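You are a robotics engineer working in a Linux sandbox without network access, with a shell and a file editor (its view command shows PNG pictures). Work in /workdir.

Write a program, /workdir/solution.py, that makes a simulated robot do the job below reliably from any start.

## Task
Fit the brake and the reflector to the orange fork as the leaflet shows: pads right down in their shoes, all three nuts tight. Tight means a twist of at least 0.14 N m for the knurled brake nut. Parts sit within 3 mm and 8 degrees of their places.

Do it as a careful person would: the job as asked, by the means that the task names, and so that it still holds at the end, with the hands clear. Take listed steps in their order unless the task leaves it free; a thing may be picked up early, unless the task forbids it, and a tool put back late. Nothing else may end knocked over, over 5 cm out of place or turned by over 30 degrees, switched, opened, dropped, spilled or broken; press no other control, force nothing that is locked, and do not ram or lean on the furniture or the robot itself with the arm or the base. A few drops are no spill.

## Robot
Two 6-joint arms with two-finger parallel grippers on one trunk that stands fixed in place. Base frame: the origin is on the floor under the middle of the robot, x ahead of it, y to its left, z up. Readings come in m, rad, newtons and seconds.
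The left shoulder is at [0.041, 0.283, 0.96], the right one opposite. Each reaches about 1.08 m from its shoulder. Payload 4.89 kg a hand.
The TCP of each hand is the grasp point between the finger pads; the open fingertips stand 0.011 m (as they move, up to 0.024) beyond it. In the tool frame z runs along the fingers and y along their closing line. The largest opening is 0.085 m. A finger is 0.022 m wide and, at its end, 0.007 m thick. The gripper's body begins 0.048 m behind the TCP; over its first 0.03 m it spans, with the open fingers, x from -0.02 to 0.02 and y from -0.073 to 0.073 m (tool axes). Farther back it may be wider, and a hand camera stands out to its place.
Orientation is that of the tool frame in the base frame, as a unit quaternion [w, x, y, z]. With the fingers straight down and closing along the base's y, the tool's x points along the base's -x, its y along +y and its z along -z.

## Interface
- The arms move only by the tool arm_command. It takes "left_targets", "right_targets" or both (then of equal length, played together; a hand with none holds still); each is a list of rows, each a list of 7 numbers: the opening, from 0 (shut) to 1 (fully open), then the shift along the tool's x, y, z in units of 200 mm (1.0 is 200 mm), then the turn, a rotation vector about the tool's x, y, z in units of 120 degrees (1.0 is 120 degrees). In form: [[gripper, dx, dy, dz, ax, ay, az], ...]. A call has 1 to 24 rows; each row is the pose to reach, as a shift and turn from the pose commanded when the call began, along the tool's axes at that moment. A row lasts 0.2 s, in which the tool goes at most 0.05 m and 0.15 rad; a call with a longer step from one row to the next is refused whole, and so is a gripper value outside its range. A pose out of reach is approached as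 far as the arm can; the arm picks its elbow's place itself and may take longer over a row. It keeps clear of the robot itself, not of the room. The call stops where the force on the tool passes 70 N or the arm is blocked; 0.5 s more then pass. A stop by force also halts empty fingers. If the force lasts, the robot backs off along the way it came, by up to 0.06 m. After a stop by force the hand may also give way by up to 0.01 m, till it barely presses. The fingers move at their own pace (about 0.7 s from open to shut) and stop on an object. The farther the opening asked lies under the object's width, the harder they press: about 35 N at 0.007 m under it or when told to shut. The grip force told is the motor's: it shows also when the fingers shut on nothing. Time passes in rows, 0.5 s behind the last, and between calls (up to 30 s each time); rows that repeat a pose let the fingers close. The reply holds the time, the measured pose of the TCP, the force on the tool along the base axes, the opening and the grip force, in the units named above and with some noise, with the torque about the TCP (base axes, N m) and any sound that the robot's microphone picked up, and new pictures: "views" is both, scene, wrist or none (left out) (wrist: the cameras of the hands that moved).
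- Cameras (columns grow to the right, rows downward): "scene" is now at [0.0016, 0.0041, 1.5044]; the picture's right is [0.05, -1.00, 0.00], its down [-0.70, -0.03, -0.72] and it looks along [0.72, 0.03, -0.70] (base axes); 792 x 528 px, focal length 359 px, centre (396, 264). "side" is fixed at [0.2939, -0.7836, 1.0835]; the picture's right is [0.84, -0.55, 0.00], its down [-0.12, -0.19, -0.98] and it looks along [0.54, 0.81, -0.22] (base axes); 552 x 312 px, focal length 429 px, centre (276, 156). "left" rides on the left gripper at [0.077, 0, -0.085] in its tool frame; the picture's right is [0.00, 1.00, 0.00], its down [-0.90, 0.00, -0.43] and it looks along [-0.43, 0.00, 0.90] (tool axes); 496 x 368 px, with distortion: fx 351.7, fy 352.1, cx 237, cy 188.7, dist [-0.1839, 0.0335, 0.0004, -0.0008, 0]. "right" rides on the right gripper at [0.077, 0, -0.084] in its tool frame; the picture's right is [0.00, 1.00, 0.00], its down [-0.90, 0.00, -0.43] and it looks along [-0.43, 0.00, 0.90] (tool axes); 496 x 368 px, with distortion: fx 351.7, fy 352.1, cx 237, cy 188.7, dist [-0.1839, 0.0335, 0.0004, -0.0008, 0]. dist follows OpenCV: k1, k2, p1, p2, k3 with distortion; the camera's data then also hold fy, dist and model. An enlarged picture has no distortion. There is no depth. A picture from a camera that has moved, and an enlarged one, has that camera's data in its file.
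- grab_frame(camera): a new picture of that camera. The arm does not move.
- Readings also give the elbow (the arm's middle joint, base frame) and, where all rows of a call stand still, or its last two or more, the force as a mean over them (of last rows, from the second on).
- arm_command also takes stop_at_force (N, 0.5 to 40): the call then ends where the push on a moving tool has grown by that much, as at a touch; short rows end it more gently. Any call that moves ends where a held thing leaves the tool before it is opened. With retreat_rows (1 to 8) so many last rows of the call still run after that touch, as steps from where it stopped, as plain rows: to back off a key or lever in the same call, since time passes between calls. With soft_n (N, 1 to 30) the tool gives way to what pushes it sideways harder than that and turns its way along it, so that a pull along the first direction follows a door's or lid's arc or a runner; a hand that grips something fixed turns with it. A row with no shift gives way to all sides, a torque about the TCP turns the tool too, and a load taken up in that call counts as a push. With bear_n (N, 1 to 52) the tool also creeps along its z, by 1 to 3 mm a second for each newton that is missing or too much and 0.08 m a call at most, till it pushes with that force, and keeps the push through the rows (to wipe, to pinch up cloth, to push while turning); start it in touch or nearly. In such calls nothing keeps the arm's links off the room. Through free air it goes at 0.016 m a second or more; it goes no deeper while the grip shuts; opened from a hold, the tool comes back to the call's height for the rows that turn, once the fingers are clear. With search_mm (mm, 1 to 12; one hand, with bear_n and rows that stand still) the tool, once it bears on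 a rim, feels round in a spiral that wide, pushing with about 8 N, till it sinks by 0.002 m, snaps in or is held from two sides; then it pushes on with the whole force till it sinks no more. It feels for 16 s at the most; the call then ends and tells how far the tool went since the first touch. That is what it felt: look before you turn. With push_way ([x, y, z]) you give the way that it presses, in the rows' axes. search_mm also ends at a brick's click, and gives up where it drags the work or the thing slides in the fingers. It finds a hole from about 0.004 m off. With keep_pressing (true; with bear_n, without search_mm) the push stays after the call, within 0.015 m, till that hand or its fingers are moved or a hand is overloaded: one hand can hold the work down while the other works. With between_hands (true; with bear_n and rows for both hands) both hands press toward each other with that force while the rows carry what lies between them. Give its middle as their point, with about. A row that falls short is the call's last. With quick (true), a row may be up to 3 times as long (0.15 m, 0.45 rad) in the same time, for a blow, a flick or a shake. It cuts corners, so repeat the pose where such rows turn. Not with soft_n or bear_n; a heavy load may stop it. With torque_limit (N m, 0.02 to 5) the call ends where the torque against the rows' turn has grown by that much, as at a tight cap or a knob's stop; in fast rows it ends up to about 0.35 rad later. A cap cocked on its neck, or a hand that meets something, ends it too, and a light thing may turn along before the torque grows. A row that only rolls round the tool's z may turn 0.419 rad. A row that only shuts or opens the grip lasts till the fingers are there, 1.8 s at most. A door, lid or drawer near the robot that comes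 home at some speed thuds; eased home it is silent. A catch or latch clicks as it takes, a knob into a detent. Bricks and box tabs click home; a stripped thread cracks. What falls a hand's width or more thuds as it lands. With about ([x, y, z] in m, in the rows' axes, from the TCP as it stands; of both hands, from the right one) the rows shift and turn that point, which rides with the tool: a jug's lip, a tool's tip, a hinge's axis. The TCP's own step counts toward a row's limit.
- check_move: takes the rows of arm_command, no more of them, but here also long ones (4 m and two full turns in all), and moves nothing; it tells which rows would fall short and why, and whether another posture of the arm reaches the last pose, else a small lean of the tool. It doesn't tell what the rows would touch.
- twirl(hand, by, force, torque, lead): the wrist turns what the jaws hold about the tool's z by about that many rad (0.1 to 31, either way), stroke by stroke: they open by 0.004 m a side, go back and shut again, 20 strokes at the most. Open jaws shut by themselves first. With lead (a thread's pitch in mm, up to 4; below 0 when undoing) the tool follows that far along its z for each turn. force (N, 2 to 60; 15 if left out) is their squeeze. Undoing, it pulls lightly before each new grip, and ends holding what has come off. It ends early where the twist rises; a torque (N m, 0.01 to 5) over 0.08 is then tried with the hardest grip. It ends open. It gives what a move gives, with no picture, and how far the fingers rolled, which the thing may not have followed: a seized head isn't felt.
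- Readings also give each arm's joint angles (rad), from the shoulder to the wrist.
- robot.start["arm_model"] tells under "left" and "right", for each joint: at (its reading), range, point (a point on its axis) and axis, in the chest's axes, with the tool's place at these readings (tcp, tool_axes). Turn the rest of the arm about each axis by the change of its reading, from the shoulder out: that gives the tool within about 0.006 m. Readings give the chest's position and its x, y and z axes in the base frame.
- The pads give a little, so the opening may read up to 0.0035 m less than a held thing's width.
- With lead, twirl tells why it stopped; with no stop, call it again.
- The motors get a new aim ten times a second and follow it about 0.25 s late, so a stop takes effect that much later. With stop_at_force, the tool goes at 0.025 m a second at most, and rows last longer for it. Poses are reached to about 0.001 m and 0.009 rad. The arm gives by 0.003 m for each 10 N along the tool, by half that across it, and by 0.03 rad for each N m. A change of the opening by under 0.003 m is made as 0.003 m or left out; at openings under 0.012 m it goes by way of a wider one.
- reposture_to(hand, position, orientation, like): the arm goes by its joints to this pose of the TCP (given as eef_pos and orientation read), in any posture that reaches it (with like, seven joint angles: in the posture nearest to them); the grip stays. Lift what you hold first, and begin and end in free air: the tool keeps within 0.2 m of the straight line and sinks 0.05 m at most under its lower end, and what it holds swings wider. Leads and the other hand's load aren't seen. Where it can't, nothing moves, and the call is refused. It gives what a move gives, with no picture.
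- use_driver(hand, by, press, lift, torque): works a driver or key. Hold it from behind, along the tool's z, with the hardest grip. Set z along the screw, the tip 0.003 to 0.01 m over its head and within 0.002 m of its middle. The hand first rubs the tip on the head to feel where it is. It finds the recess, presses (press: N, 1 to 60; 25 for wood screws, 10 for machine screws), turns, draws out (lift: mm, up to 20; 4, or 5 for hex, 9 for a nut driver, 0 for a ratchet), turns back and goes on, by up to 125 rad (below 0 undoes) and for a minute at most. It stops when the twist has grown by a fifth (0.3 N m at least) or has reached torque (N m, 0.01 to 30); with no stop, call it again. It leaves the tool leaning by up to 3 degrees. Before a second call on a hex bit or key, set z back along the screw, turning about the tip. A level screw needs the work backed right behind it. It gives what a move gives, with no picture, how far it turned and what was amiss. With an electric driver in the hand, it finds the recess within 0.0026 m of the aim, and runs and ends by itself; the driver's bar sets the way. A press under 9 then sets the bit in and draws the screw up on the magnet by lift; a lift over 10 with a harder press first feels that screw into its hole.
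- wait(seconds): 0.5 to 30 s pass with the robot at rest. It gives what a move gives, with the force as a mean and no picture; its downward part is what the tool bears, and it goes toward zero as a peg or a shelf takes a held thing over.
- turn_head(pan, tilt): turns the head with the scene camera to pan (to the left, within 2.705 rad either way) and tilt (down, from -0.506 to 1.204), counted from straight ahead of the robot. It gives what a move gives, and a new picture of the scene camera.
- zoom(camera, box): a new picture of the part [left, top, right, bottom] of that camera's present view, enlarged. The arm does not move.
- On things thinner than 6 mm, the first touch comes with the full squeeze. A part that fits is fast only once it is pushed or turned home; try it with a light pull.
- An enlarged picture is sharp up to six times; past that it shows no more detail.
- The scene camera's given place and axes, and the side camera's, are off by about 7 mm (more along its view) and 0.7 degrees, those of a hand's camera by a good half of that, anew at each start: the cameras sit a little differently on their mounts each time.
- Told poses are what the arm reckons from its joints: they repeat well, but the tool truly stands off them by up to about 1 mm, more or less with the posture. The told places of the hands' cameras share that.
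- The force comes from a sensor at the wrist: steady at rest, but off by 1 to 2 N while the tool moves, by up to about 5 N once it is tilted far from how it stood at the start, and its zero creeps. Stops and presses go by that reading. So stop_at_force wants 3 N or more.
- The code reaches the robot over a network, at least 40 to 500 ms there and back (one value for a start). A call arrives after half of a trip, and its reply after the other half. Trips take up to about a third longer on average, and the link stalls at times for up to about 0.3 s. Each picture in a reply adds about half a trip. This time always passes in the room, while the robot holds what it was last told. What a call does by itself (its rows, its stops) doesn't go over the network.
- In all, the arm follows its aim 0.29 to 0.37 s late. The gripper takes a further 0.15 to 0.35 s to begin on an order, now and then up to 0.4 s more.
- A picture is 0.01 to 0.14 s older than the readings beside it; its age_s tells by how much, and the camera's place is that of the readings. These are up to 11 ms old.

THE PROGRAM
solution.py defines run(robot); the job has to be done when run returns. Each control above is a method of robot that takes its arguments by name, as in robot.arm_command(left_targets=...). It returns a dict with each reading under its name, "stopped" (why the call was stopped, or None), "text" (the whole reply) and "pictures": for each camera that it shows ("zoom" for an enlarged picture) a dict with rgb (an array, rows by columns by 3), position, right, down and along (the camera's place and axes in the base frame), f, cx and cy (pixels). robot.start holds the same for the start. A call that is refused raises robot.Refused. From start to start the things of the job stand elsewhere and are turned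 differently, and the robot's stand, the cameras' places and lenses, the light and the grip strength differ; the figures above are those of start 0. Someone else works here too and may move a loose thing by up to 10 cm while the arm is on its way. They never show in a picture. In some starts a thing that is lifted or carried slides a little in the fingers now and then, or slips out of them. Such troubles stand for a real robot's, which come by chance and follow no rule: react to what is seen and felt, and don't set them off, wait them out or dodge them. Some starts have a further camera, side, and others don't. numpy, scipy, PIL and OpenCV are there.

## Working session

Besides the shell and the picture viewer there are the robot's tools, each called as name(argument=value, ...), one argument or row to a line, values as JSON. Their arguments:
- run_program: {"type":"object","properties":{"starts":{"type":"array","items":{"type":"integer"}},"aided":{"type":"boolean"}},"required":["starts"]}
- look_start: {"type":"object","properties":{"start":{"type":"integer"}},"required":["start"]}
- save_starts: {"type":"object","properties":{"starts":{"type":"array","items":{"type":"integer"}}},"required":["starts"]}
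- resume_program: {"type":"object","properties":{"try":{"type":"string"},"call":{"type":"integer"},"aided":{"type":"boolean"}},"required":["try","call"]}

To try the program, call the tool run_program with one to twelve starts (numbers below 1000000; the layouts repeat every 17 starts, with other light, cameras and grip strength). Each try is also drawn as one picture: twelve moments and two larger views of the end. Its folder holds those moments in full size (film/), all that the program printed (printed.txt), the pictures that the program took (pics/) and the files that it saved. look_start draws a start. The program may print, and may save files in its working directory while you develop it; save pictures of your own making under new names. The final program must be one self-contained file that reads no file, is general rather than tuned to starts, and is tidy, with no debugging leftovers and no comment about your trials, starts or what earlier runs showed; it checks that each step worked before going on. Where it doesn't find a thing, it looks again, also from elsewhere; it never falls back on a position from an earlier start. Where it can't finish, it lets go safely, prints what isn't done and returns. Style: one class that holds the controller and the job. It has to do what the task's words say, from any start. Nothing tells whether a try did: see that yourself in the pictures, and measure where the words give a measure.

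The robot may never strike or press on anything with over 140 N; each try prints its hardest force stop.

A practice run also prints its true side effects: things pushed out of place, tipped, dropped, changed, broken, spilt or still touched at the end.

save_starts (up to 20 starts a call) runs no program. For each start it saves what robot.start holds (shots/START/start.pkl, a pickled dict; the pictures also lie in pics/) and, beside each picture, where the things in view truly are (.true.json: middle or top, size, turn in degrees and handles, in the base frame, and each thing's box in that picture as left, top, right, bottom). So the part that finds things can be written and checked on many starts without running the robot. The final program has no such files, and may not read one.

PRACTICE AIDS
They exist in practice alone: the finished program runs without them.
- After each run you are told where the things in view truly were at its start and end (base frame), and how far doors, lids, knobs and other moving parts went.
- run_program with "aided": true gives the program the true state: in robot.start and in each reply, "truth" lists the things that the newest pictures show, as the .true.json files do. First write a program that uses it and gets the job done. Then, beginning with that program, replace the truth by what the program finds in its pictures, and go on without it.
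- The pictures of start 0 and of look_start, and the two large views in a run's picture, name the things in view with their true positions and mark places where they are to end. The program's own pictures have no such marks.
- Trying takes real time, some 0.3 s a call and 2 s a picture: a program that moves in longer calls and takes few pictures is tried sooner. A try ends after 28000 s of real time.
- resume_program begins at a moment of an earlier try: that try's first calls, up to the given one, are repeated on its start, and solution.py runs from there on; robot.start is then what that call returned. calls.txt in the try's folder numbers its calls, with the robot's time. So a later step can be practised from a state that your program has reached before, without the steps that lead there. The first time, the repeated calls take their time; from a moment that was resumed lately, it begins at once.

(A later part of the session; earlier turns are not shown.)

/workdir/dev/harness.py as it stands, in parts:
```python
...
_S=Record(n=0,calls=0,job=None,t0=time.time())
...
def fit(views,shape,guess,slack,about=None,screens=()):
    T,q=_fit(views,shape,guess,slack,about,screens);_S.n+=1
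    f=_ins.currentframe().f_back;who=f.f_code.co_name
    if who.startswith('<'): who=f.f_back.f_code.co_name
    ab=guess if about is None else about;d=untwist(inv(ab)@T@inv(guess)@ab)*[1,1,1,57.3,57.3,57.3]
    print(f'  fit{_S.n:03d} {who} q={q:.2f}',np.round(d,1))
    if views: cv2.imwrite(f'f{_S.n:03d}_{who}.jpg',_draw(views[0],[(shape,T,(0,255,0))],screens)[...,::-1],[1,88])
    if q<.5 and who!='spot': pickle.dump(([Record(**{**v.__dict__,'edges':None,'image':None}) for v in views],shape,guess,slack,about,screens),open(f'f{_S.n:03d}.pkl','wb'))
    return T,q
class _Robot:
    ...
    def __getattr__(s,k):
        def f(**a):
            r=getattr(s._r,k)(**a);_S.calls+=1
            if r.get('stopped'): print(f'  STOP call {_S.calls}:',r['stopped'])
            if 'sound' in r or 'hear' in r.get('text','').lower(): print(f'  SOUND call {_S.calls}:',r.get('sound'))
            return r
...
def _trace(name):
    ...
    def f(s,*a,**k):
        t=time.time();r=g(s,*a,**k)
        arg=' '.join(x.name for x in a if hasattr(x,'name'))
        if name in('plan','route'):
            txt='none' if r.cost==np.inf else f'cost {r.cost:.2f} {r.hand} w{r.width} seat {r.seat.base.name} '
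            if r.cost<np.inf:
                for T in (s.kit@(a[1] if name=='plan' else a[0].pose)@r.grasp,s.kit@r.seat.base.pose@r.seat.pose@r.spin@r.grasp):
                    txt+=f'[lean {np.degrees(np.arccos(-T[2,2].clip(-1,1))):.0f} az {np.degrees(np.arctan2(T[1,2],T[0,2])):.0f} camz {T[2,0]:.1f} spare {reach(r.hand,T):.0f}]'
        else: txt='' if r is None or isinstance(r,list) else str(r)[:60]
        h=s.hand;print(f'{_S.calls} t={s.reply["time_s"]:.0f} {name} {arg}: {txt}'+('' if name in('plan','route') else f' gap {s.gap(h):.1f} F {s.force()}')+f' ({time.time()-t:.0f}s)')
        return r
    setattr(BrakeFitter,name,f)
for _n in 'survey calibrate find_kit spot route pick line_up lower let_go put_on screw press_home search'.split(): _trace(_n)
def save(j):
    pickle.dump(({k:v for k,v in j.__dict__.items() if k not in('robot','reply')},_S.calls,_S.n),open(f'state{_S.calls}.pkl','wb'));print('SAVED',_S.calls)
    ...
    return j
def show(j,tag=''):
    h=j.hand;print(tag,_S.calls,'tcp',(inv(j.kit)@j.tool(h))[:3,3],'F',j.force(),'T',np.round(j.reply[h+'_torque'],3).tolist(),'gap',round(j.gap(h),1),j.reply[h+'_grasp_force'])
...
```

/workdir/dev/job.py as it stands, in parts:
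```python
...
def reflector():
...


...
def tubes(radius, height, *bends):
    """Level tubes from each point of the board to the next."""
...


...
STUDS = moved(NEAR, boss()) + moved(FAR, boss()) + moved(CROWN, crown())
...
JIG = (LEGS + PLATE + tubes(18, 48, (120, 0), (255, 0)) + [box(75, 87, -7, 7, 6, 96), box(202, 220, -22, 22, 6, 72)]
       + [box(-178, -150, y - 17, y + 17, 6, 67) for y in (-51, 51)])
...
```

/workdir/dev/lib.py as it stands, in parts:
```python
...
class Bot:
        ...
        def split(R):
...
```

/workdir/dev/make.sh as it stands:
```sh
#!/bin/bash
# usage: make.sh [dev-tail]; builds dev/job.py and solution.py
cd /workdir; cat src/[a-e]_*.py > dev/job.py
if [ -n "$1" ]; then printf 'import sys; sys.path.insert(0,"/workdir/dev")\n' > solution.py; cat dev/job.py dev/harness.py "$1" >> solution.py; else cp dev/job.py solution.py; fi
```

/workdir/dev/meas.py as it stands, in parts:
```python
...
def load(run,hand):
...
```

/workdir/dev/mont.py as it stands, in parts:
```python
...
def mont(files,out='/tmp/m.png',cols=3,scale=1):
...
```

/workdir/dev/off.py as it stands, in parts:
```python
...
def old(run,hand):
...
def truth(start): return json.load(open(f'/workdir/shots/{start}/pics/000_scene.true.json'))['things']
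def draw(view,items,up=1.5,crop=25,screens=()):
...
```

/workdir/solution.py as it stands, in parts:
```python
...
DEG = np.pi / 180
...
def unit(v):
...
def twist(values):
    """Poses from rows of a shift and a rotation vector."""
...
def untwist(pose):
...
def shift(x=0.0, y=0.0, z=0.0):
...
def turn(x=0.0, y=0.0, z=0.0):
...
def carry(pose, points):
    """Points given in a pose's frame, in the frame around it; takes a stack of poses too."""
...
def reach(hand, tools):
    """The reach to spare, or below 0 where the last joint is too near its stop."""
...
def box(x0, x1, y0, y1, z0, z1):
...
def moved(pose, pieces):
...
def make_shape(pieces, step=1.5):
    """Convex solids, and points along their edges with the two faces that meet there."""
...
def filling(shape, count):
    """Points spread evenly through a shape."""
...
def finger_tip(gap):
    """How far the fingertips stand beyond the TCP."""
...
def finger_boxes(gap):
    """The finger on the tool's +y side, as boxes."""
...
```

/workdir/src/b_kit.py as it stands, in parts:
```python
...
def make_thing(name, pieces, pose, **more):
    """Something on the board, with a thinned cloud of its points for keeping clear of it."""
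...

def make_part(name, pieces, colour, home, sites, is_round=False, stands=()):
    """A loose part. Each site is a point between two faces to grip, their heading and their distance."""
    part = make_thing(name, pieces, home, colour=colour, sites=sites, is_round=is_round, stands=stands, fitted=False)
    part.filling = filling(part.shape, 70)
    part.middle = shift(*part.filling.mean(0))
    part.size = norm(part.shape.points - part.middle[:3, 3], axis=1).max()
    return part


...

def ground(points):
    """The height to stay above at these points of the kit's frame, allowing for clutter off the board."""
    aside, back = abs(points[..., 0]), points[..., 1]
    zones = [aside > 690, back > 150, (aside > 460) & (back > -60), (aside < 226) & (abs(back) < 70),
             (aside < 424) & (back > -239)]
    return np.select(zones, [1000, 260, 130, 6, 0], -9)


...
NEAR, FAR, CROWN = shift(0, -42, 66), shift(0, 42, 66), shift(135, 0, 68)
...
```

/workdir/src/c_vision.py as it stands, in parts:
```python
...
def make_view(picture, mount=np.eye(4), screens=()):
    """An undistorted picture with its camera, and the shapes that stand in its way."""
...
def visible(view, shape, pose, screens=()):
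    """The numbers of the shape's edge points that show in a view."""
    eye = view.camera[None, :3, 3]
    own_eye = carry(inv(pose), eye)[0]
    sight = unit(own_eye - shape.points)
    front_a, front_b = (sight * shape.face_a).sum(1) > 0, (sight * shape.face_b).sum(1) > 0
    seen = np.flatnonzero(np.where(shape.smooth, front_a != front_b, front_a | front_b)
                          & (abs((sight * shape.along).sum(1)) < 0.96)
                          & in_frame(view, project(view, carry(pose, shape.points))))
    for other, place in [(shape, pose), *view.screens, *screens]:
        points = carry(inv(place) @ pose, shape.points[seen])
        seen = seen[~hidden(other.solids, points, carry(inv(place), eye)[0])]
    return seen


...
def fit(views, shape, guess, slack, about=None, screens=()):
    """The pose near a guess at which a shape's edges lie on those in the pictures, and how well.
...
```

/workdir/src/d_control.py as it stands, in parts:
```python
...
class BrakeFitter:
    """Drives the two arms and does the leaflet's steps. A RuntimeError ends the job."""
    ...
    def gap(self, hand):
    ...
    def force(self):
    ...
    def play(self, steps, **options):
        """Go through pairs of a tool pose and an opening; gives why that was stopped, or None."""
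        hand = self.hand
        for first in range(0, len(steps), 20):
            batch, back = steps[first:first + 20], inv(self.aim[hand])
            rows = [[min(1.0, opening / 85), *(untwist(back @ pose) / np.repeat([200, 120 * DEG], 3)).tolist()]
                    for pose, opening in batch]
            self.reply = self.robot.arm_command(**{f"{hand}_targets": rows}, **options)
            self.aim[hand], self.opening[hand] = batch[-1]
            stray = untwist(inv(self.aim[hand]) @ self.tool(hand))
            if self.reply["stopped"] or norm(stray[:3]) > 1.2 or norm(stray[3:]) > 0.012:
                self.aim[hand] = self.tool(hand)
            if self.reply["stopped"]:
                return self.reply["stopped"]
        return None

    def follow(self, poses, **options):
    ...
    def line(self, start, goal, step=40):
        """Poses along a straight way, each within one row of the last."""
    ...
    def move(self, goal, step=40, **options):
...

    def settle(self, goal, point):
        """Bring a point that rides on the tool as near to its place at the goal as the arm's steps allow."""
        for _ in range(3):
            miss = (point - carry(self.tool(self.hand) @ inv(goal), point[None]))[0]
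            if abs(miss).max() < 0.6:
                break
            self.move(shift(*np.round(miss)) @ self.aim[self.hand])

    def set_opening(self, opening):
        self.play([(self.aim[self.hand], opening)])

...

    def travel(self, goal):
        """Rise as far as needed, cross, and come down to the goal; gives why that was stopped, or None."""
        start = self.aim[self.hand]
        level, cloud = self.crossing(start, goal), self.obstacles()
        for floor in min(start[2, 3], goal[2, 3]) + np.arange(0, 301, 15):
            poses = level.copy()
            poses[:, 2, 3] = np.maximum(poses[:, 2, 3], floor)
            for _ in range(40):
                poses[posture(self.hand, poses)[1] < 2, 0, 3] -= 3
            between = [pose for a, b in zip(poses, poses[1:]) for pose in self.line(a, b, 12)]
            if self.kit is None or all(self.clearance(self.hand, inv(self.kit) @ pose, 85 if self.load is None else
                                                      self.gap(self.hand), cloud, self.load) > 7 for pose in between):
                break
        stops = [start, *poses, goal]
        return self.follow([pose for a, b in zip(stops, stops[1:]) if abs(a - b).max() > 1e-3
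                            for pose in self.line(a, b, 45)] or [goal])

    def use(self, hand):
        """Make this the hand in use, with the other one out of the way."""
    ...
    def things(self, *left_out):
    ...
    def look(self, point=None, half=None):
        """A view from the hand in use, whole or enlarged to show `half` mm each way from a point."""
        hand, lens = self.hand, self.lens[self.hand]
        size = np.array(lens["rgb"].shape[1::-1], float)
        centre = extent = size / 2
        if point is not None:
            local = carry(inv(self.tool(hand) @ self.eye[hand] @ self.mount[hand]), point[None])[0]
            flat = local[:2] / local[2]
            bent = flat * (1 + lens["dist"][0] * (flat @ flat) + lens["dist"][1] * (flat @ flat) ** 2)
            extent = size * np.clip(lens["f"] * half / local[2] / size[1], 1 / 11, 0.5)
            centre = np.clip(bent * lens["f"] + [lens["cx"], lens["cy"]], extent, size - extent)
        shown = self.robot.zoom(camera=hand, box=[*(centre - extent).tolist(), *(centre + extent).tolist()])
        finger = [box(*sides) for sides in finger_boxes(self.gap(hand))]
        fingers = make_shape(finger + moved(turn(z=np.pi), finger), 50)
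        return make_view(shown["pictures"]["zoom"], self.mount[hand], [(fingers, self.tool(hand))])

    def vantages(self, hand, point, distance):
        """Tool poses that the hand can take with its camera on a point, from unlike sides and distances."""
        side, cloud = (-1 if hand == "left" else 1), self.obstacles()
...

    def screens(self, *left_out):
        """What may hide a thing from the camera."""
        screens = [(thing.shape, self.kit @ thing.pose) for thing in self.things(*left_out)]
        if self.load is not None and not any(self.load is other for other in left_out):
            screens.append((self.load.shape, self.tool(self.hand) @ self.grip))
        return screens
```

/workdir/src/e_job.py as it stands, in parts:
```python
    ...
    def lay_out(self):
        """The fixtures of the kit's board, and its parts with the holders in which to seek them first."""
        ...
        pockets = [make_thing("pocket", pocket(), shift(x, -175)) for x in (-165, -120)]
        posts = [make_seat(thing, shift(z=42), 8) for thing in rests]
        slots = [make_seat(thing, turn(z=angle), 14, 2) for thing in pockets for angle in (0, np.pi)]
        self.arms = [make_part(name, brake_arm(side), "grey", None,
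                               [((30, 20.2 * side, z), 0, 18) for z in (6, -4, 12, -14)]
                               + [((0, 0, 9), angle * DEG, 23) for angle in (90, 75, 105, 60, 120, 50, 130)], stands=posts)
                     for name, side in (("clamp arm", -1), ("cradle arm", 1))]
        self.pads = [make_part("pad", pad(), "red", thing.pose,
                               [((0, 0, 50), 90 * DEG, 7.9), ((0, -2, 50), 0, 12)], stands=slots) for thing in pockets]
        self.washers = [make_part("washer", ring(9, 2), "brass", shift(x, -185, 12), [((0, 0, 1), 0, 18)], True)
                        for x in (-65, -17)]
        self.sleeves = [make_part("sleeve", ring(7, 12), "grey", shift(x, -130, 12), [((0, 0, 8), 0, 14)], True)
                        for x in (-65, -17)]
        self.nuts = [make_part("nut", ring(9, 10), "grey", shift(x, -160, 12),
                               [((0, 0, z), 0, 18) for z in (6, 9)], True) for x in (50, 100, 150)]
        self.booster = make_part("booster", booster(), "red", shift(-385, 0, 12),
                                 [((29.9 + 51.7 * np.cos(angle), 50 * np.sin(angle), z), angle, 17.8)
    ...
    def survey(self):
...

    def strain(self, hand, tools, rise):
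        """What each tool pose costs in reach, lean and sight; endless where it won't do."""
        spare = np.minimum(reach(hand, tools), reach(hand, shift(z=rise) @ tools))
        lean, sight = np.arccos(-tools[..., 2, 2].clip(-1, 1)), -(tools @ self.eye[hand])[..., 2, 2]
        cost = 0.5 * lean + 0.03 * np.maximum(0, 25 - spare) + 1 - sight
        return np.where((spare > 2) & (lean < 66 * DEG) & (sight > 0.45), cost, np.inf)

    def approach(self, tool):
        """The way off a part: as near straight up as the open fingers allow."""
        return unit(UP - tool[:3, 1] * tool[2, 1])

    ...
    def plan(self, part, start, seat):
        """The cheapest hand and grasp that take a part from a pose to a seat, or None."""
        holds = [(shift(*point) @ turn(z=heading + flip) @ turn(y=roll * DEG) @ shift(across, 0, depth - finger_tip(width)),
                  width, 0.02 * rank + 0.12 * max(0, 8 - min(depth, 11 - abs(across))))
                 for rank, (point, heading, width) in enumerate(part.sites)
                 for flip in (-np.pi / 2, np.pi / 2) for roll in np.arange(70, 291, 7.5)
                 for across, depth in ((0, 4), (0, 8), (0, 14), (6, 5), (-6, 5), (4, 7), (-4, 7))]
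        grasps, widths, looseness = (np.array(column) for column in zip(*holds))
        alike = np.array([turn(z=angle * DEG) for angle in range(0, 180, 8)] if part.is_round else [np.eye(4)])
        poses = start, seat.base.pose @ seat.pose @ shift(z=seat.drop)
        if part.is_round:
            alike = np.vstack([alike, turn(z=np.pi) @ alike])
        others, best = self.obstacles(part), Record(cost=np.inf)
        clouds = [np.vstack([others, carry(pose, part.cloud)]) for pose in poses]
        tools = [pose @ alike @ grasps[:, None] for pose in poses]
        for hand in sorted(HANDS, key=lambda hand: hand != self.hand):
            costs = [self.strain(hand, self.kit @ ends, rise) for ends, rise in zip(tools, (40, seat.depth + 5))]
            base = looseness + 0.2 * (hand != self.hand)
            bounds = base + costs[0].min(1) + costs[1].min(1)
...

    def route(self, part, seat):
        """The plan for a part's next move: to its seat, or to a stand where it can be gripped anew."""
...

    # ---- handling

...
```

View /workdir/runs/002_start0/pics/001_zoom.png

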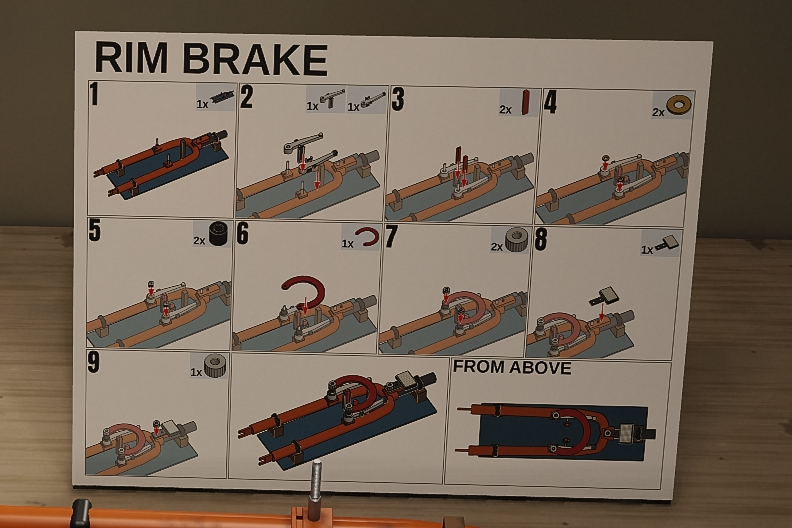

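```bash
cd /workdir && cp -r src /tmp/src_old && python3 - <<'EOF'
import re
p='src/d_control.py';s=open(p).read()
s=s.replace('''        """Go through pairs of a tool pose and an opening; gives why that was stopped, or None."""''','''        """Go through pairs of a tool pose and an opening; says whether one of the options stopped that."""''')
s=s.replace('''            if self.reply["stopped"]:
                return self.reply["stopped"]
        return None
''','''            if self.load is not None and abs(self.gap(hand) - self.width + 1) > 3.5:
                self.lose(self.load, self.tool(hand) @ self.grip)
            if self.reply["stopped"]:
                if not options:
                    raise RuntimeError(self.reply["stopped"])
                return True
        return False
''')
a=s.index('    def settle(');b=s.index('    def set_opening')
s=s[:a]+'''    def settle(self, goal, grip, size, tolerance):
        """Come down to the goal till a thing of this size, held with this grip, is right over its place."""
        aim, points = goal, carry(grip, np.array([[0, size, 0], [0, -size, 0]]))
        for _ in range(6):
            self.follow(self.line(self.aim[self.hand], shift(z=4) @ aim) + [shift(z=2) @ aim, aim])
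            tool = self.tool(self.hand)
            if norm((carry(tool, points) - carry(goal, points))[:, :2], axis=1).max() < tolerance:
                break
            aim = self.aim[self.hand] @ twist(0.8 * untwist(inv(tool) @ goal))

'''+s[b:]
s=s.replace('''    def travel(self, goal):
        """Rise as far as needed, cross, and come down to the goal; gives why that was stopped, or None."""''','''    def travel(self, goal, land=True):
        """Rise as far as needed, cross, and come down to the goal or stay clear above it."""''')
s=s.replace('''        stops = [start, *poses, goal]
        return self.follow([pose for a, b in zip(stops, stops[1:]) if abs(a - b).max() > 1e-3
                            for pose in self.line(a, b, 45)] or [goal])''','''        stops = [start, *poses] + [goal] * land
        self.follow([pose for a, b in zip(stops, stops[1:]) if abs(a - b).max() > 1e-3 for pose in self.line(a, b, 45)])''')
s=s.replace('''    def screens(self, *left_out):''','''    def look_twice(self, tool, point, half):
        """Two views of a point from either side of a tool pose, drawn back so that the fingers hide little."""
        views = []
        for back, aside in ((45, 30), (30, -25)):
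            self.travel(shift(*aside * unit(tool[:2, 1]) - back * unit(tool[:2, 0])) @ tool, land=False)
            views.append(self.look(point, half))
        return views

    def screens(self, *left_out):''')
s=s.replace('''        finger = [box(*sides) for sides in finger_boxes(self.gap(hand))]
        fingers = make_shape(finger + moved(turn(z=np.pi), finger), 50)
        return make_view(shown["pictures"]["zoom"], self.mount[hand], [(fingers, self.tool(hand))])
''','''        finger = [box(*sides) for sides in finger_boxes(self.gap(hand))]
        screens = [(make_shape(finger + moved(turn(z=np.pi), finger), 50), self.tool(hand))]
        if self.load is not None:
            screens.append((self.load.shape, self.tool(hand) @ self.grip))
        return make_view(shown["pictures"]["zoom"], self.mount[hand], screens)
''')
s=s[:s.index('    def screens(self, *left_out):')]+'''    def screens(self, *left_out):
        """What on the board may hide a thing from the camera."""
        return [(thing.shape, self.kit @ thing.pose) for thing in self.things(*left_out)]
'''
open(p,'w').write(s)

p='src/c_vision.py';s=open(p).read()
s=s.replace('''    for other, place in [(shape, pose), *view.screens, *screens]:''','''    for other, place in [(shape, pose)] + [screen for screen in (*view.screens, *screens) if screen[0] is not shape]:''')
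open(p,'w').write(s)

p='src/b_kit.py';s=open(p).read()
a=s.index('def make_part(');b=s.index('def ground(')
s=s[:a]+'''def make_part(name, pieces, colour, home, sites, is_round=False, stands=(), sight=0.0):
    """A loose part. Each site is a point between two faces to grip, their heading and their distance.

    sight is how far from straight down the camera should look at it as it is fitted.
    """
    part = make_thing(name, pieces, home, colour=colour, sites=sites, is_round=is_round, stands=stands, sight=sight,
                      fitted=False, last_seen=None)
    part.filling = filling(part.shape, 70)
    part.middle = shift(*part.filling.mean(0))
    part.size = norm(part.shape.points - part.middle[:3, 3], axis=1).max()
    return part


def make_seat(base, pose, depth, drop=0.0, push=0.0, threaded=False):
    """A place on a base, reached straight down through `depth`.

    The last `drop` of that is left to gravity, or else the part is pushed home with `push` newtons.
    """
    return Record(base=base, pose=pose, depth=depth, drop=drop, push=push, threaded=threaded)


'''+s[b:]
open(p,'w').write(s)

p='src/e_job.py';s=open(p).read()
s=s.replace('''[((0, 0, 50), 90 * DEG, 7.9), ((0, -2, 50), 0, 12)], stands=slots) for thing in pockets]''','''[((0, 0, z), 90 * DEG, 7.9) for z in (54, 57)] + [((0, -2, z), 0, 12) for z in (54, 57)],
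                               stands=slots, sight=22 * DEG) for thing in pockets]''')
a=s.index('    def strain(');b=s.index('    def approach(')
s=s[:a]+'''    def strain(self, hand, tools, rise, sight, weight):
        """What each tool pose costs in reach, lean and the slant of its sight; endless where it won't do."""
        spare = np.minimum(reach(hand, tools), reach(hand, shift(z=rise) @ tools))
        lean = np.arccos(-tools[..., 2, 2].clip(-1, 1))
        slant = np.arccos(-(tools[..., 2, :3] @ unit([0, 0, 17] - self.eye[hand][:3, 3])).clip(-1, 1))
        cost = 0.15 * lean + 0.03 * np.maximum(0, 25 - spare) + weight * (slant - sight) ** 2
        return np.where((spare > 2) & (lean < 66 * DEG) & (slant < 72 * DEG), cost, np.inf)

'''+s[b:]
s=s.replace('''            costs = [self.strain(hand, self.kit @ ends, rise) for ends, rise in zip(tools, (40, seat.depth + 5))]''','''            costs = (self.strain(hand, self.kit @ tools[0], 40, 0, 0.4),
                     self.strain(hand, self.kit @ tools[1], seat.depth + 5, part.sight, 1.2))''')
s=s[:s.index('    # ---- handling')]+'''    # ---- measuring

    def lose(self, part, pose):
        """Note that a part is no longer at this pose."""
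        part.last_seen, part.pose = (inv(self.kit) @ pose @ part.middle)[:3, 3], None
        if part is self.load:
            self.load = None
        raise RuntimeError(f"the {part.name} is not where it should be")

    def measure_part(self, part, views, guess, place, height, tilt):
        """The pose in the kit's frame of a part near a guess, and how well it shows there."""
        guess = self.kit @ guess
        slack = np.array([place, place, height, tilt, tilt, 0 if part.is_round else 0.04])
        pose, score = fit(views, part.shape, guess, slack, shift(*(guess @ part.middle)[:3, 3]), self.screens(part))
        return inv(self.kit) @ pose, score

    def measure_load(self):
        """See how the part lies in the fingers."""
        part, tool = self.load, self.tool(self.hand)
        view = self.look((tool @ self.grip @ part.middle)[:3, 3], part.size + 12)
        pinch, screens = tool @ shift(z=finger_tip(self.width) - 7), self.screens()
        best, least = None, 0.42
        for slip, swing in ((0.8, 0.02), (2.5, 0.08), (5, 0.2)):
            pose, score = fit([view], part.shape, tool @ self.grip, np.array([slip, 0.5, slip, 0.01, swing, swing / 4]),
                              pinch, screens)
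            if score > least:
                best, least = pose, score + 0.04
            if least > 0.72:
                break
        if best is None:
            raise RuntimeError(f"the {part.name} can't be made out in the fingers")
        self.grip = inv(tool) @ best

    def measure_base(self, base, views, point):
        """See where the fork, a stand or a fitted part is near a point."""
        is_part = any(base is part for part in self.parts)
        pose, score = fit(views, base.shape, self.kit @ base.pose,
                          np.array([1.5, 1.5, 1.5, 0, 0, 0.04 if is_part else 0.001]), shift(*point), self.screens(base))
        if score < 0.35:
            raise RuntimeError(f"the {base.name} can't be made out")
        if is_part:
            base.pose = inv(self.kit) @ pose
        else:
            self.kit = pose @ inv(base.pose)

    def place_of(self, seat, height=0.0):
        return self.kit @ seat.base.pose @ seat.pose @ shift(z=height)

    def height_over(self, seat):
        return (self.tool(self.hand) @ self.grip - self.place_of(seat))[2, 3]

    def check_seat(self, part, seat):
        """Look whether a part that was just let go sits right down on its seat."""
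        point = (self.place_of(seat) @ part.middle)[:3, 3]
        self.opening[self.hand] = 70
        views = self.look_twice(self.aim[self.hand], point, part.size + 22)
        part.pose = seat.base.pose @ seat.pose
        self.measure_base(seat.base, views, point)
        target, least = seat.base.pose @ seat.pose, 0.42
        part.pose = None
        for height in np.arange(0, seat.depth + 1, 4):
            pose, score = self.measure_part(part, views, target @ shift(z=height), 1, 2, 0.02)
            if score > least:
                part.pose, least = pose, score + 0.05
            if least > 0.65:
                break
        if part.pose is None:
            self.lose(part, self.kit @ target)
        if norm((part.pose - target)[:3, 3]) > 2:
            raise RuntimeError(f"the {part.name} is not right down")

    # ---- handling

    def take(self, part, plan):
        """Come to a part, look where it lies now, and grip it."""
        self.use(plan.hand)
        tool = self.kit @ part.pose @ plan.grasp
        way = self.approach(tool)
        self.opening[self.hand] = 70
        self.travel(shift(*45 * way) @ tool)
        view = self.look((self.kit @ part.pose @ part.middle)[:3, 3], part.size + 10)
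        pose, score = self.measure_part(part, [view], part.pose, 2, 0.7, 0.01)
        if score < 0.42:
            self.lose(part, self.kit @ part.pose)
        part.pose, tool = pose, self.kit @ pose @ plan.grasp
        self.set_opening(plan.width + 6)
        self.settle(shift(*20 * way) @ tool, inv(plan.grasp), 0, 0.7)
        if self.move(shift(*-20 * way) @ self.aim[self.hand], 2.5, stop_at_force=5):
            raise RuntimeError(f"the fingers met something beside the {part.name}")
        self.set_opening(max(0, plan.width - 9))
        self.load, self.width, self.grip = part, plan.width, inv(self.tool(self.hand)) @ self.kit @ part.pose

    def line_up(self, plan, aside):
        """Bring the held part right over its seat, by what the camera shows of both."""
        seat, part = plan.seat, self.load
        point = self.place_of(seat, seat.depth - 8)[:3, 3]
        views = self.look_twice(self.place_of(seat, seat.depth + 12) @ plan.spin @ inv(self.grip), point, 30 + part.size / 2)
        self.measure_load()
        self.measure_base(seat.base, views, point)
        hover = shift(*aside) @ self.place_of(seat, seat.depth + 3) @ plan.spin @ inv(self.grip)
        self.travel(shift(z=6) @ hover)
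        self.settle(hover, self.grip, part.size / 2, 0.35 + part.size / 500)

    def lower(self, seat, height):
        """Lower the held part to this height over its seat; says whether it touched something first."""
        return self.move(shift(z=height - self.height_over(seat)) @ self.aim[self.hand], 0.8, stop_at_force=4)

    def bear_down(self, idle, force):
        """Press down in short steps, giving way to the side; says whether the part slid on."""
        caught = self.tool(self.hand)[2, 3]
        for _ in range(14):
            push = self.force() - idle
            if push[2] > force:
                break
            if push[2] < 2 and self.tool(self.hand)[2, 3] < caught - 2.5:
                return True
            self.move(shift(*(0.12 * push[:2]).clip(-0.6, 0.6), -0.7) @ self.aim[self.hand])
        return False

    def insert(self, seat):
        """Lower the held part onto its seat; says whether it got there."""
        idle, goal = self.force(), seat.drop or -3
        for _ in range(6):
            if not self.lower(seat, goal):
                break
            if self.height_over(seat) < seat.drop + 1.5 and not seat.push:
                break
            if not self.bear_down(idle, max(seat.push, 7)):
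                break
        if self.height_over(seat) > seat.drop + 3:
            return False
        self.measure_load()
        return self.height_over(seat) < seat.drop + 3

    def let_go(self):
        part, self.load = self.load, None
        part.pose = inv(self.kit) @ self.tool(self.hand) @ self.grip
        self.set_opening(self.width + 6)
        self.move(shift(*35 * self.approach(self.aim[self.hand])) @ self.aim[self.hand], 12)

    def carry_to(self, part, plan):
        """Take a part to a seat and hold it there."""
        self.take(part, plan)
        self.move(shift(z=20) @ self.aim[self.hand], 5)
        for aside in ((0, 0), (0, 0), (0.8, 0), (-0.8, 0), (0, 0.8), (0, -0.8)):
            self.line_up(plan, aside)
            if self.insert(plan.seat):
                return
            self.move(shift(z=plan.seat.depth + 8 - self.height_over(plan.seat)) @ self.aim[self.hand], 5)
        raise RuntimeError(f"the {part.name} won't go into its place")

    def put_on(self, part, seat):
        """Fit a part, by way of a stand where it has to be gripped anew."""
        for _ in range(3):
            if part.pose is None:
                self.search(part)
            plan = self.route(part, seat)
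            if plan.cost == np.inf:
                break
            self.carry_to(part, plan)
            self.let_go()
            self.check_seat(part, plan.seat)
            if plan.seat is seat:
                part.fitted = True
                return
        raise RuntimeError(f"no grip takes the {part.name} to its place")

    # ---- the job

    def steps(self):
        """The leaflet's parts in order, each with its seat."""
        def on_studs(parts, z, **more):
            return [(part, make_seat(self.fork, stud @ shift(z=z), 43 - z, **more)) for part, stud in zip(parts, (FAR, NEAR))]

        shoes = [make_seat(arm, shift(30, 23.4 * side, -33) @ turn(z=(side < 0) * np.pi), 49, push=10)
                 for arm, side in zip(self.arms, (-1, 1))]
        return (on_studs(self.arms, 0) + list(zip(self.pads, shoes)) + on_studs(self.washers, 16, drop=9)
                + on_studs(self.sleeves, 18, drop=2) + [(self.booster, make_seat(self.fork, shift(z=96), 13))]
                + on_studs(self.nuts, 35, threaded=True) + [(self.reflector, make_seat(self.fork, CROWN, 13)),
                (self.nuts[2], make_seat(self.fork, CROWN @ shift(z=3), 10, threaded=True))])


def run(robot):
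    BrakeFitter(robot).work()
'''
open(p,'w').write(s)

p='dev/harness.py';s=open(p).read()
s=s.replace("'survey calibrate find_kit spot route pick line_up lower let_go put_on screw press_home search'","'survey calibrate find_kit spot route take line_up lower bear_down insert let_go check_seat put_on screw search true_up recover'")
s=s.replace("""    if who.startswith('<'): who=f.f_back.f_code.co_name
""","""    while who.startswith('<') or who=='measure_part': f=f.f_back;who=f.f_code.co_name
""")
s=s.replace("""+f' ({time.time()-t:.0f}s)')""","""+(f' h {s.height_over(a[0]):.1f}' if name in('lower','insert') else '')+f' ({time.time()-t:.0f}s)')""")
s=s.replace("print(f'  STOP call {_S.calls}:',r['stopped'])","print(f'  STOP call {_S.calls}:',r['stopped'][:110])")
a=s.index('def save(j)');b=s.index('def show(')
s=s[:a]+'''_KEEP='aim opening lens eye mount hand kit grip width'.split()
def save(j):
    d={k:getattr(j,k,None) for k in _KEEP};parts=[(p.pose,p.fitted,p.last_seen,p is j.load) for p in j.parts]
    pickle.dump((d,parts,_S.calls,_S.n),open(f'state{_S.calls}.pkl','wb'));print('SAVED',_S.calls)
def begin(robot,state=None):
    r=_Robot(robot)
    if state is None: return BrakeFitter(r)
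    j=BrakeFitter.__new__(BrakeFitter);d,parts,_S.calls,_S.n=pickle.load(open('/workdir/runs/'+state,'rb'));j.__dict__.update(d);j.robot=r;j.reply=robot.start
    j.lay_out();j.load=None
    for p,(p.pose,p.fitted,p.last_seen,held) in zip(j.parts,parts):
        if held: j.load=p
    return j
'''+s[b:]
open(p,'w').write(s)
EOF
cat > dev/y1.py <<'EOF'
def run(robot):
    j=begin(robot);j.survey();save(j)
    for part,seat in j.steps()[:9]:
        j.put_on(part,seat);save(j)
EOF
dev/make.sh dev/y1.py && python3 -m pyflakes solution.py 2>/dev/null | head; python3 -c "import ast;ast.parse(open('solution.py').read())"
```

```text
(no output)
```

```bash
cd /workdir && cat > dev/plancheck.py <<'EOF'
from off import *
class R0:
    def __init__(s,n): s.start=pickle.load(open(f'/workdir/shots/{n}/start.pkl','rb'))
def kit_of(n):
    b=[t for t in truth(n) if t['name']=='brake booster'][0]['centre']
    return shift(1000*b[0],1000*b[1]-344,739)@turn(z=-np.pi/2)
def txt(s,part,r,start):
    if r.cost==np.inf: return 'NONE'
    t=f'{r.cost:.2f} {r.hand[0]} w{r.width} {r.seat.base.name} '
    for T in (s.kit@start@r.grasp,s.kit@r.seat.base.pose@r.seat.pose@r.spin@r.grasp):
        t+=f'[l{np.degrees(np.arccos(-T[2,2].clip(-1,1))):.0f} az{np.degrees(np.arctan2(T[1,2],T[0,2])):.0f} c{T[2,0]:.1f} sp{reach(r.hand,T):.0f}]'
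    g=inv(r.grasp)@shift(*part.sites[0][0]);return t+str(np.round(g[:3,3],0))
def make(n):
    j=BrakeFitter(R0(n));j.kit=kit_of(n);j.hand='left';return j
if __name__=='__main__':
    if len(sys.argv)<2:
        for n in range(17): print(n,kit_of(n)[:3,3])
    for n in map(int,sys.argv[1:]):
        j=make(n);print('START',n,j.kit[:3,3])
        for k,(part,seat) in enumerate(j.steps()):
            if k<2: part.pose=part.stands[1-k].base.pose@part.stands[0].pose@turn(z=-np.pi/2)
            t=time.time();r=j.route(part,seat);print(f'  {part.name:11s}',txt(j,part,r,part.pose),f'{time.time()-t:.0f}s')
            part.pose=seat.base.pose@seat.pose
            if r.cost<np.inf: j.hand=r.hand
EOF
cd dev && python3 plancheck.py && python3 plancheck.py 0 11
```

```text
0 [885. -35. 739.]
1 [885.  65. 739.]
2 [935. 115. 739.]
3 [935.  65. 739.]
4 [935. 115. 739.]
5 [935.  15. 739.]
6 [935.  65. 739.]
7 [885.  65. 739.]
8 [935.  15. 739.]
9 [935.  15. 739.]
10 [885. 115. 739.]
11 [985.  15. 739.]
12 [935.  15. 739.]
13 [885.  65. 739.]
14 [885.  65. 739.]
15 [935. 115. 739.]
16 [935. 165. 739.]
START 0 [885. -35. 739.]
  clamp arm   0.35 l w18 fork [l25 az-90 c0.4 sp59][l25 az0 c0.4 sp37][ 4.  0. 17.] 0s
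  cradle arm  0.26 l w23 fork [l32 az-180 c0.5 sp69][l32 az-90 c0.5 sp79][ 24. -20.  34.] 0s
  pad         0.83 r w12.0 clamp arm [l10 az180 c0.2 sp37][l10 az-0 c0.2 sp36][-8.  0. 22.] 1s
  pad         0.60 r w7.9 cradle arm [l2 az90 c0.0 sp101][l2 az90 c0.0 sp37][-6.  0. 22.] 1s
  washer      0.54 r w18 fork [l32 az16 c0.5 sp257][l32 az-12 c0.5 sp71][-6.  0. 19.] 2s
  washer      0.54 r w18 fork [l32 az-36 c0.5 sp209][l32 az-12 c0.5 sp144][-6.  0. 19.] 2s
  sleeve      0.54 r w14 fork [l32 az144 c0.5 sp31][l32 az-36 c0.5 sp30][-6. -0. 19.] 2s
  sleeve      0.54 r w14 fork [l32 az-36 c0.5 sp166][l32 az-36 c0.5 sp101][-6.  0. 19.] 2s
  booster     2.63 l w17.8 fork [l25 az-45 c0.4 sp211][l25 az-45 c0.4 sp76][ 31. -14.  37.] 2s
  nut         0.20 l w18 fork [l32 az16 c0.5 sp160][l32 az-68 c0.5 sp39][-0. -0. 16.] 0s
  nut         0.20 l w18 fork [l32 az16 c0.5 sp124][l32 az-12 c0.5 sp135][-2. -0. 18.] 0s
  reflector   0.38 r w52 fork [l32 az90 c0.5 sp90][l32 az90 c0.5 sp95][ 0.  0. 12.] 0s
  nut         0.42 r w18 fork [l25 az-156 c0.4 sp103][l25 az-84 c0.4 sp31][-5.  0. 20.] 2s
START 11 [985.  15. 739.]
  clamp arm   0.57 r w18 fork [l40 az-90 c0.6 sp67][l40 az0 c0.6 sp28][ 0.  0. 21.] 1s
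  cradle arm  1.99 l w23 fork [l25 az-165 c0.4 sp17][l25 az-75 c0.4 sp13][ 26. -12.  34.] 1s
  pad         0.14 l w7.9 pocket [l18 az-90 c0.3 sp156][l18 az90 c0.3 sp107][-0.  0. 16.] 1s
  pad         1.31 l w12.0 cradle arm [l55 az0 c0.8 sp274][l55 az0 c0.8 sp66][-7.  0. 22.] 1s
  washer      0.66 l w18 fork [l47 az16 c0.7 sp216][l47 az-36 c0.7 sp31][-6. -0. 19.] 1s
  washer      0.54 l w18 fork [l32 az24 c0.5 sp161][l32 az24 c0.5 sp28][-6.  0. 19.] 2s
  sleeve      0.69 l w14 fork [l47 az16 c0.7 sp170][l47 az-28 c0.7 sp34][-6. -0. 19.] 1s
  sleeve      0.54 l w14 fork [l32 az24 c0.5 sp115][l32 az-36 c0.5 sp72][-6.  0. 19.] 2s
  booster     2.85 l w17.8 fork [l25 az-45 c0.4 sp112][l25 az-45 c0.4 sp13][ 31. -14.  37.] 1s
  nut         0.76 l w18 fork [l47 az16 c0.7 sp134][l47 az-52 c0.7 sp23][ 4. -0. 21.] 2s
  nut         0.32 l w18 fork [l32 az24 c0.5 sp69][l32 az-28 c0.5 sp74][-6.  0. 19.] 1s
  reflector   NONE 0s
  nut         0.85 r w18 fork [l25 az24 c0.4 sp208][l25 az24 c0.4 sp47][-7.  0. 22.] 7s
```

```bash
cd /workdir && grep route runs/01[2-4]*/printed.txt | cut -c1-200; ls runs/011_start0 runs/011_start0/pics | head -80 | tr '\n' ' '; python3 - <<'EOF'
import sys;sys.path.insert(0,'dev')
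from off import *
for run in ('004_start0','006_start0','007_start0','008_start0'):
    try:
        S=pickle.load(open(f'runs/{run}/shots.pkl','rb'));print(run,[(p['hand'][0],p['tag']) for p in S if 'dist' not in p])
    except Exception as e: print(run,e)
EOF
```

```text
runs/012_start0/printed.txt:42 t=72 route clamp arm: cost 1.08 right w18 seat fork [lean 41 az 177 camz 0.7 spare 68][lean 12 az 0 camz -0.2 spare 54] (2s)
runs/013_start0/printed.txt:68 t=129 route cradle arm: cost 1.20 left w18 seat rest [lean 24 az 126 camz -0.4 spare 191][lean 33 az -180 camz 0.5 spare 41] (6s)
runs/013_start0/printed.txt:87 t=167 route cradle arm: cost 0.33 left w23 seat fork [lean 11 az -97 camz 0.2 spare 224][lean 10 az -90 camz 0.2 spare 36] (0s)
runs/014_start0/printed.txt:107 t=202 route pad: cost 1.01 right w12.0 seat clamp arm [lean 10 az -180 camz 0.2 spare 32][lean 11 az 11 camz 0.2 spare 47] (1s)
runs/014_start0/printed.txt:132 t=248 route pad: cost 0.71 right w7.9 seat cradle arm [lean 3 az 90 camz 0.0 spare 104][lean 5 az 98 camz 0.1 spare 40] (0s)
runs/011_start0: calls.txt f001_find_kit.jpg f002_find_kit.jpg f003_spot.jpg f004_spot.jpg f005_spot.jpg f006_spot.jpg f007_spot.jpg f008_spot.jpg film film.png pics printed.txt solution.py state42.pkl  runs/011_start0/pics: 000_left.json 000_left.png 000_right.json 000_right.png 000_scene.json 000_scene.png 000_side.json 000_side.png 004_scene.json 004_scene.png 006_zoom.json 006_zoom.png 009_zoom.json 009_zoom.png 011_zoom.json 011_zoom.png 014_zoom.json 014_zoom.png 016_zoom.json 016_zoom.png 019_zoom.json 019_zoom.png 021_zoom.json 021_zoom.png 024_zoom.json 024_zoom.png 028_zoom.json 028_zoom.png 030_zoom.json 030_zoom.png 033_zoom.json 033_zoom.png 035_zoom.json 035_zoom.png 038_zoom.json 038_zoom.png 040_zoom.json 040_zoom.png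 043_zoom.json 043_zoom.png 045_zoom.json 045_zoom.png 048_zoom.json 048_zoom.png 050_zoom.json 050_zoom.png 053_zoom.json 053_zoom.png 004_start0 [Errno 2] No such file or directory: 'runs/004_start0/shots.pkl'
006_start0 [('l', 'wide'), ('l', 'booster'), ('l', 'wide'), ('l', 'booster'), ('l', 'wide'), ('l', 'cradle'), ('l', 'wide'), ('l', 'cradle'), ('l', 'wide'), ('l', 'cradle'), ('l', 'wide'), ('l', 'cradle'), ('l', 'wide'), ('l', 'cradle'), ('l', 'wide'), ('l', 'pad1'), ('l', 'pad2'), ('l', 'washer'), ('l', 'sleeve'), ('l', 'wide'), ('l', 'pad1'), ('l', 'pad2'), ('l', 'washer'), ('l', 'sleeve'), ('l', 'wide'), ('l', 'pad1'), ('l', 'pad2'), ('l', 'washer'), ('l', 'sleeve'), ('l', 'wide'), ('l', 'nut'), ('l', 'wide'), ('l', 'nut'), ('l', 'wide'), ('l', 'near'), ('l', 'far'), ('l', 'post'), ('l', 'wide'), ('l', 'near'), ('l', 'far'), ('l', 'post'), ('l', 'wide'), ('l', 'near'), ('l', 'far'), ('l', 'post'), ('l', 'leaf'), ('l', 'leaf'), ('r', 'wide'), ('r', 'crown'), ('r', 'wide'), ('r', 'crown'), ('r', 'wide'), ('r', 'crown'), ('r', 'wide'), ('r', 'refl'), ('r', 'wide'), ('r', 'refl'), ('r', 'wide'), ('r', 'refl'), ('r', 'wide'), ('r', 'rest'), ('r', 'wide'), ('r', 'rest'), ('r', 'leaf'), ('r', 'leaf'), ('r', 'leaf')]
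007_start0 [('l', 'finger'), ('l', 'finger'), ('l', 'finger'), ('l', 'finger'), ('l', 'finger'), ('l', 'finger')]
008_start0 [Errno 2] No such file or directory: 'runs/008_start0/shots.pkl'
```

```bash
cd /workdir && python3 - <<'EOF'
import sys;sys.path.insert(0,'dev')
from off import *
V=old('006_start0','right');K=shift(885,-35,739)@turn(z=-np.pi/2)
jig=make_shape(JIG,3);st=make_shape(STUDS,2);rf=make_shape(reflector(),2)
ims=[draw(v,[(jig,K),(st,K),(rf,K@CROWN)],1.3,0) for v in V if v.tag=='crown']+[draw(v,[(jig,K)],1.3,0) for v in V if v.tag=='wide'][:3]
mont(ims,cols=3)
EOF
```

```text
(no output)
```

View /tmp/m.png

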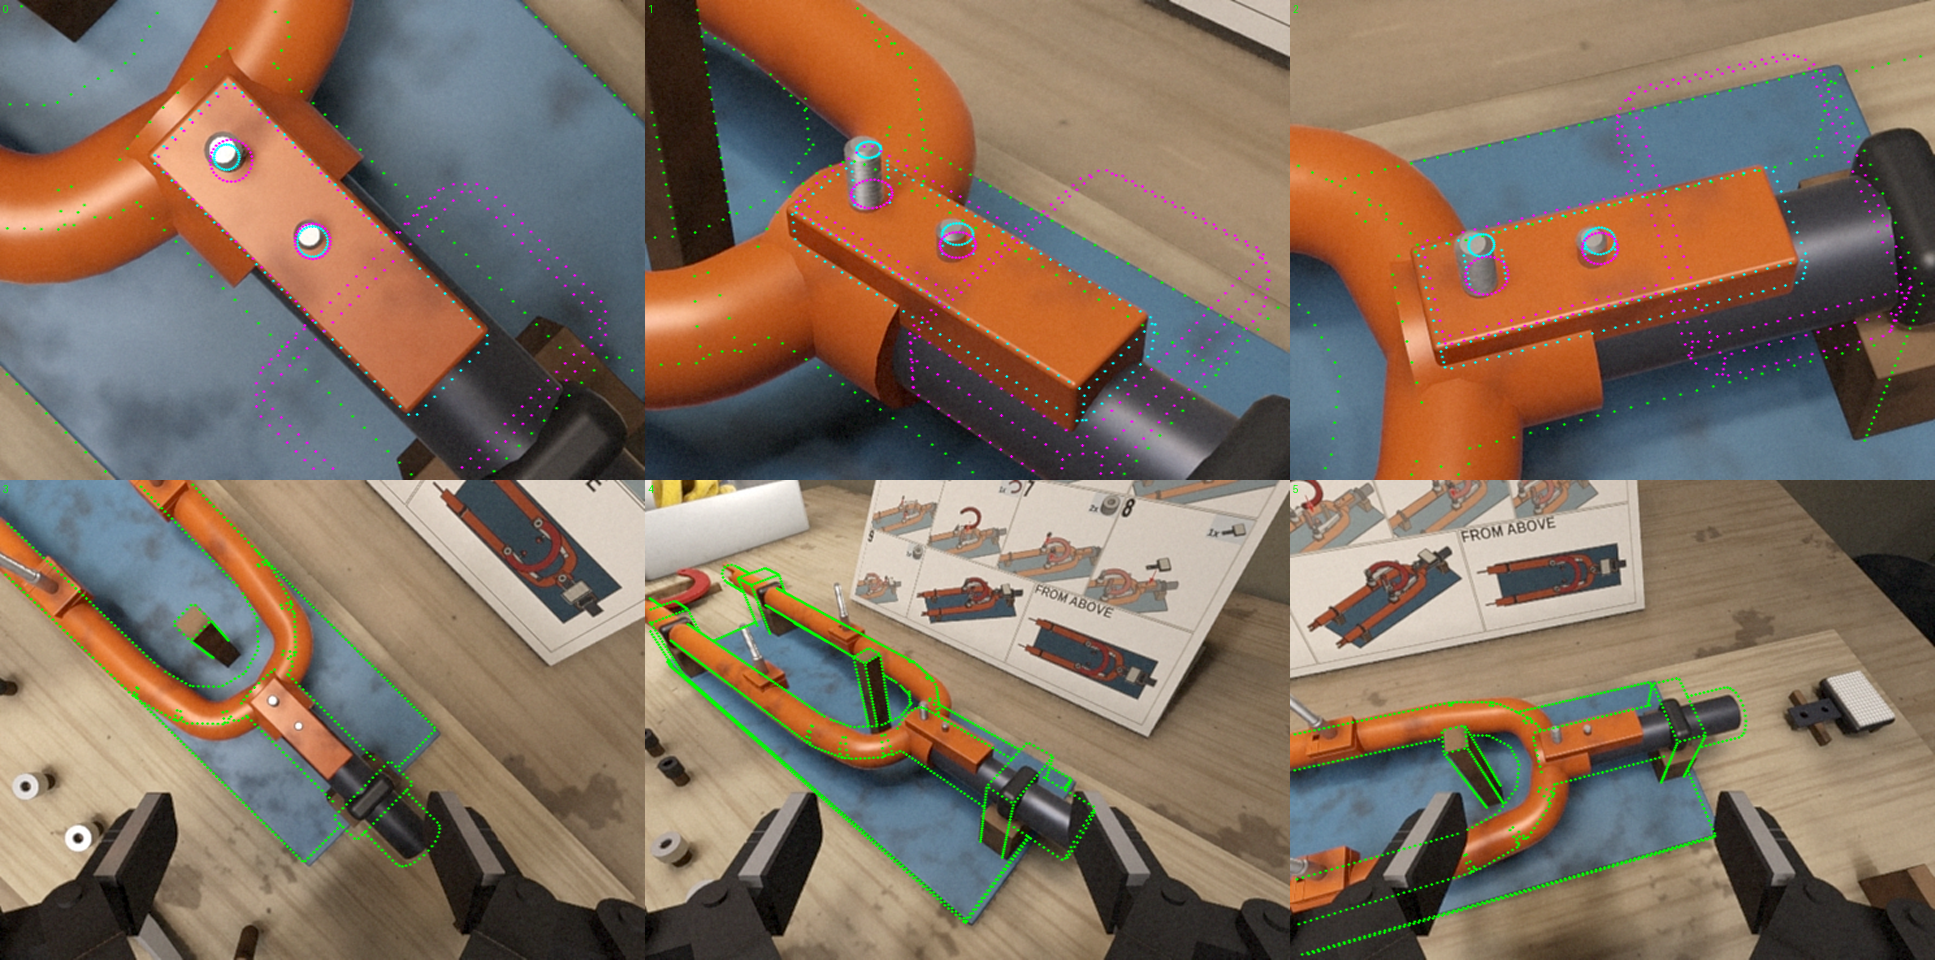

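```bash
cd /workdir && python3 - <<'EOF'
import sys;sys.path.insert(0,'dev')
from off import *
V=old('006_start0','right');K=shift(885,-35,739)@turn(z=-np.pi/2)
C=[v for v in V if v.tag=='crown'];K,q=fit(C,make_shape(STUDS),K,np.array([1.5,1.5,1.5,0,0,.001]),K@CROWN);print(q,K[:3,3])
jig=make_shape(tubes(15,48,(148,0),(250,0))+tubes(19,48,(120,0),(148,0))+[box(204,218,-18,18,6,66)],1.5);st=make_shape(STUDS,2)
P=carry(K,np.array([[200,0,55.]]))[0]
W=[v for v in V if v.tag=='wide'][:3]
ims=[draw(v,[(jig,K)],1.3,0) for v in C]+[draw(v,[(jig,K)],3,20) for v in W]
mont(ims,cols=3)
EOF
```

```text
0.6319575471490989 [885.33 -33.71 739.27]
```

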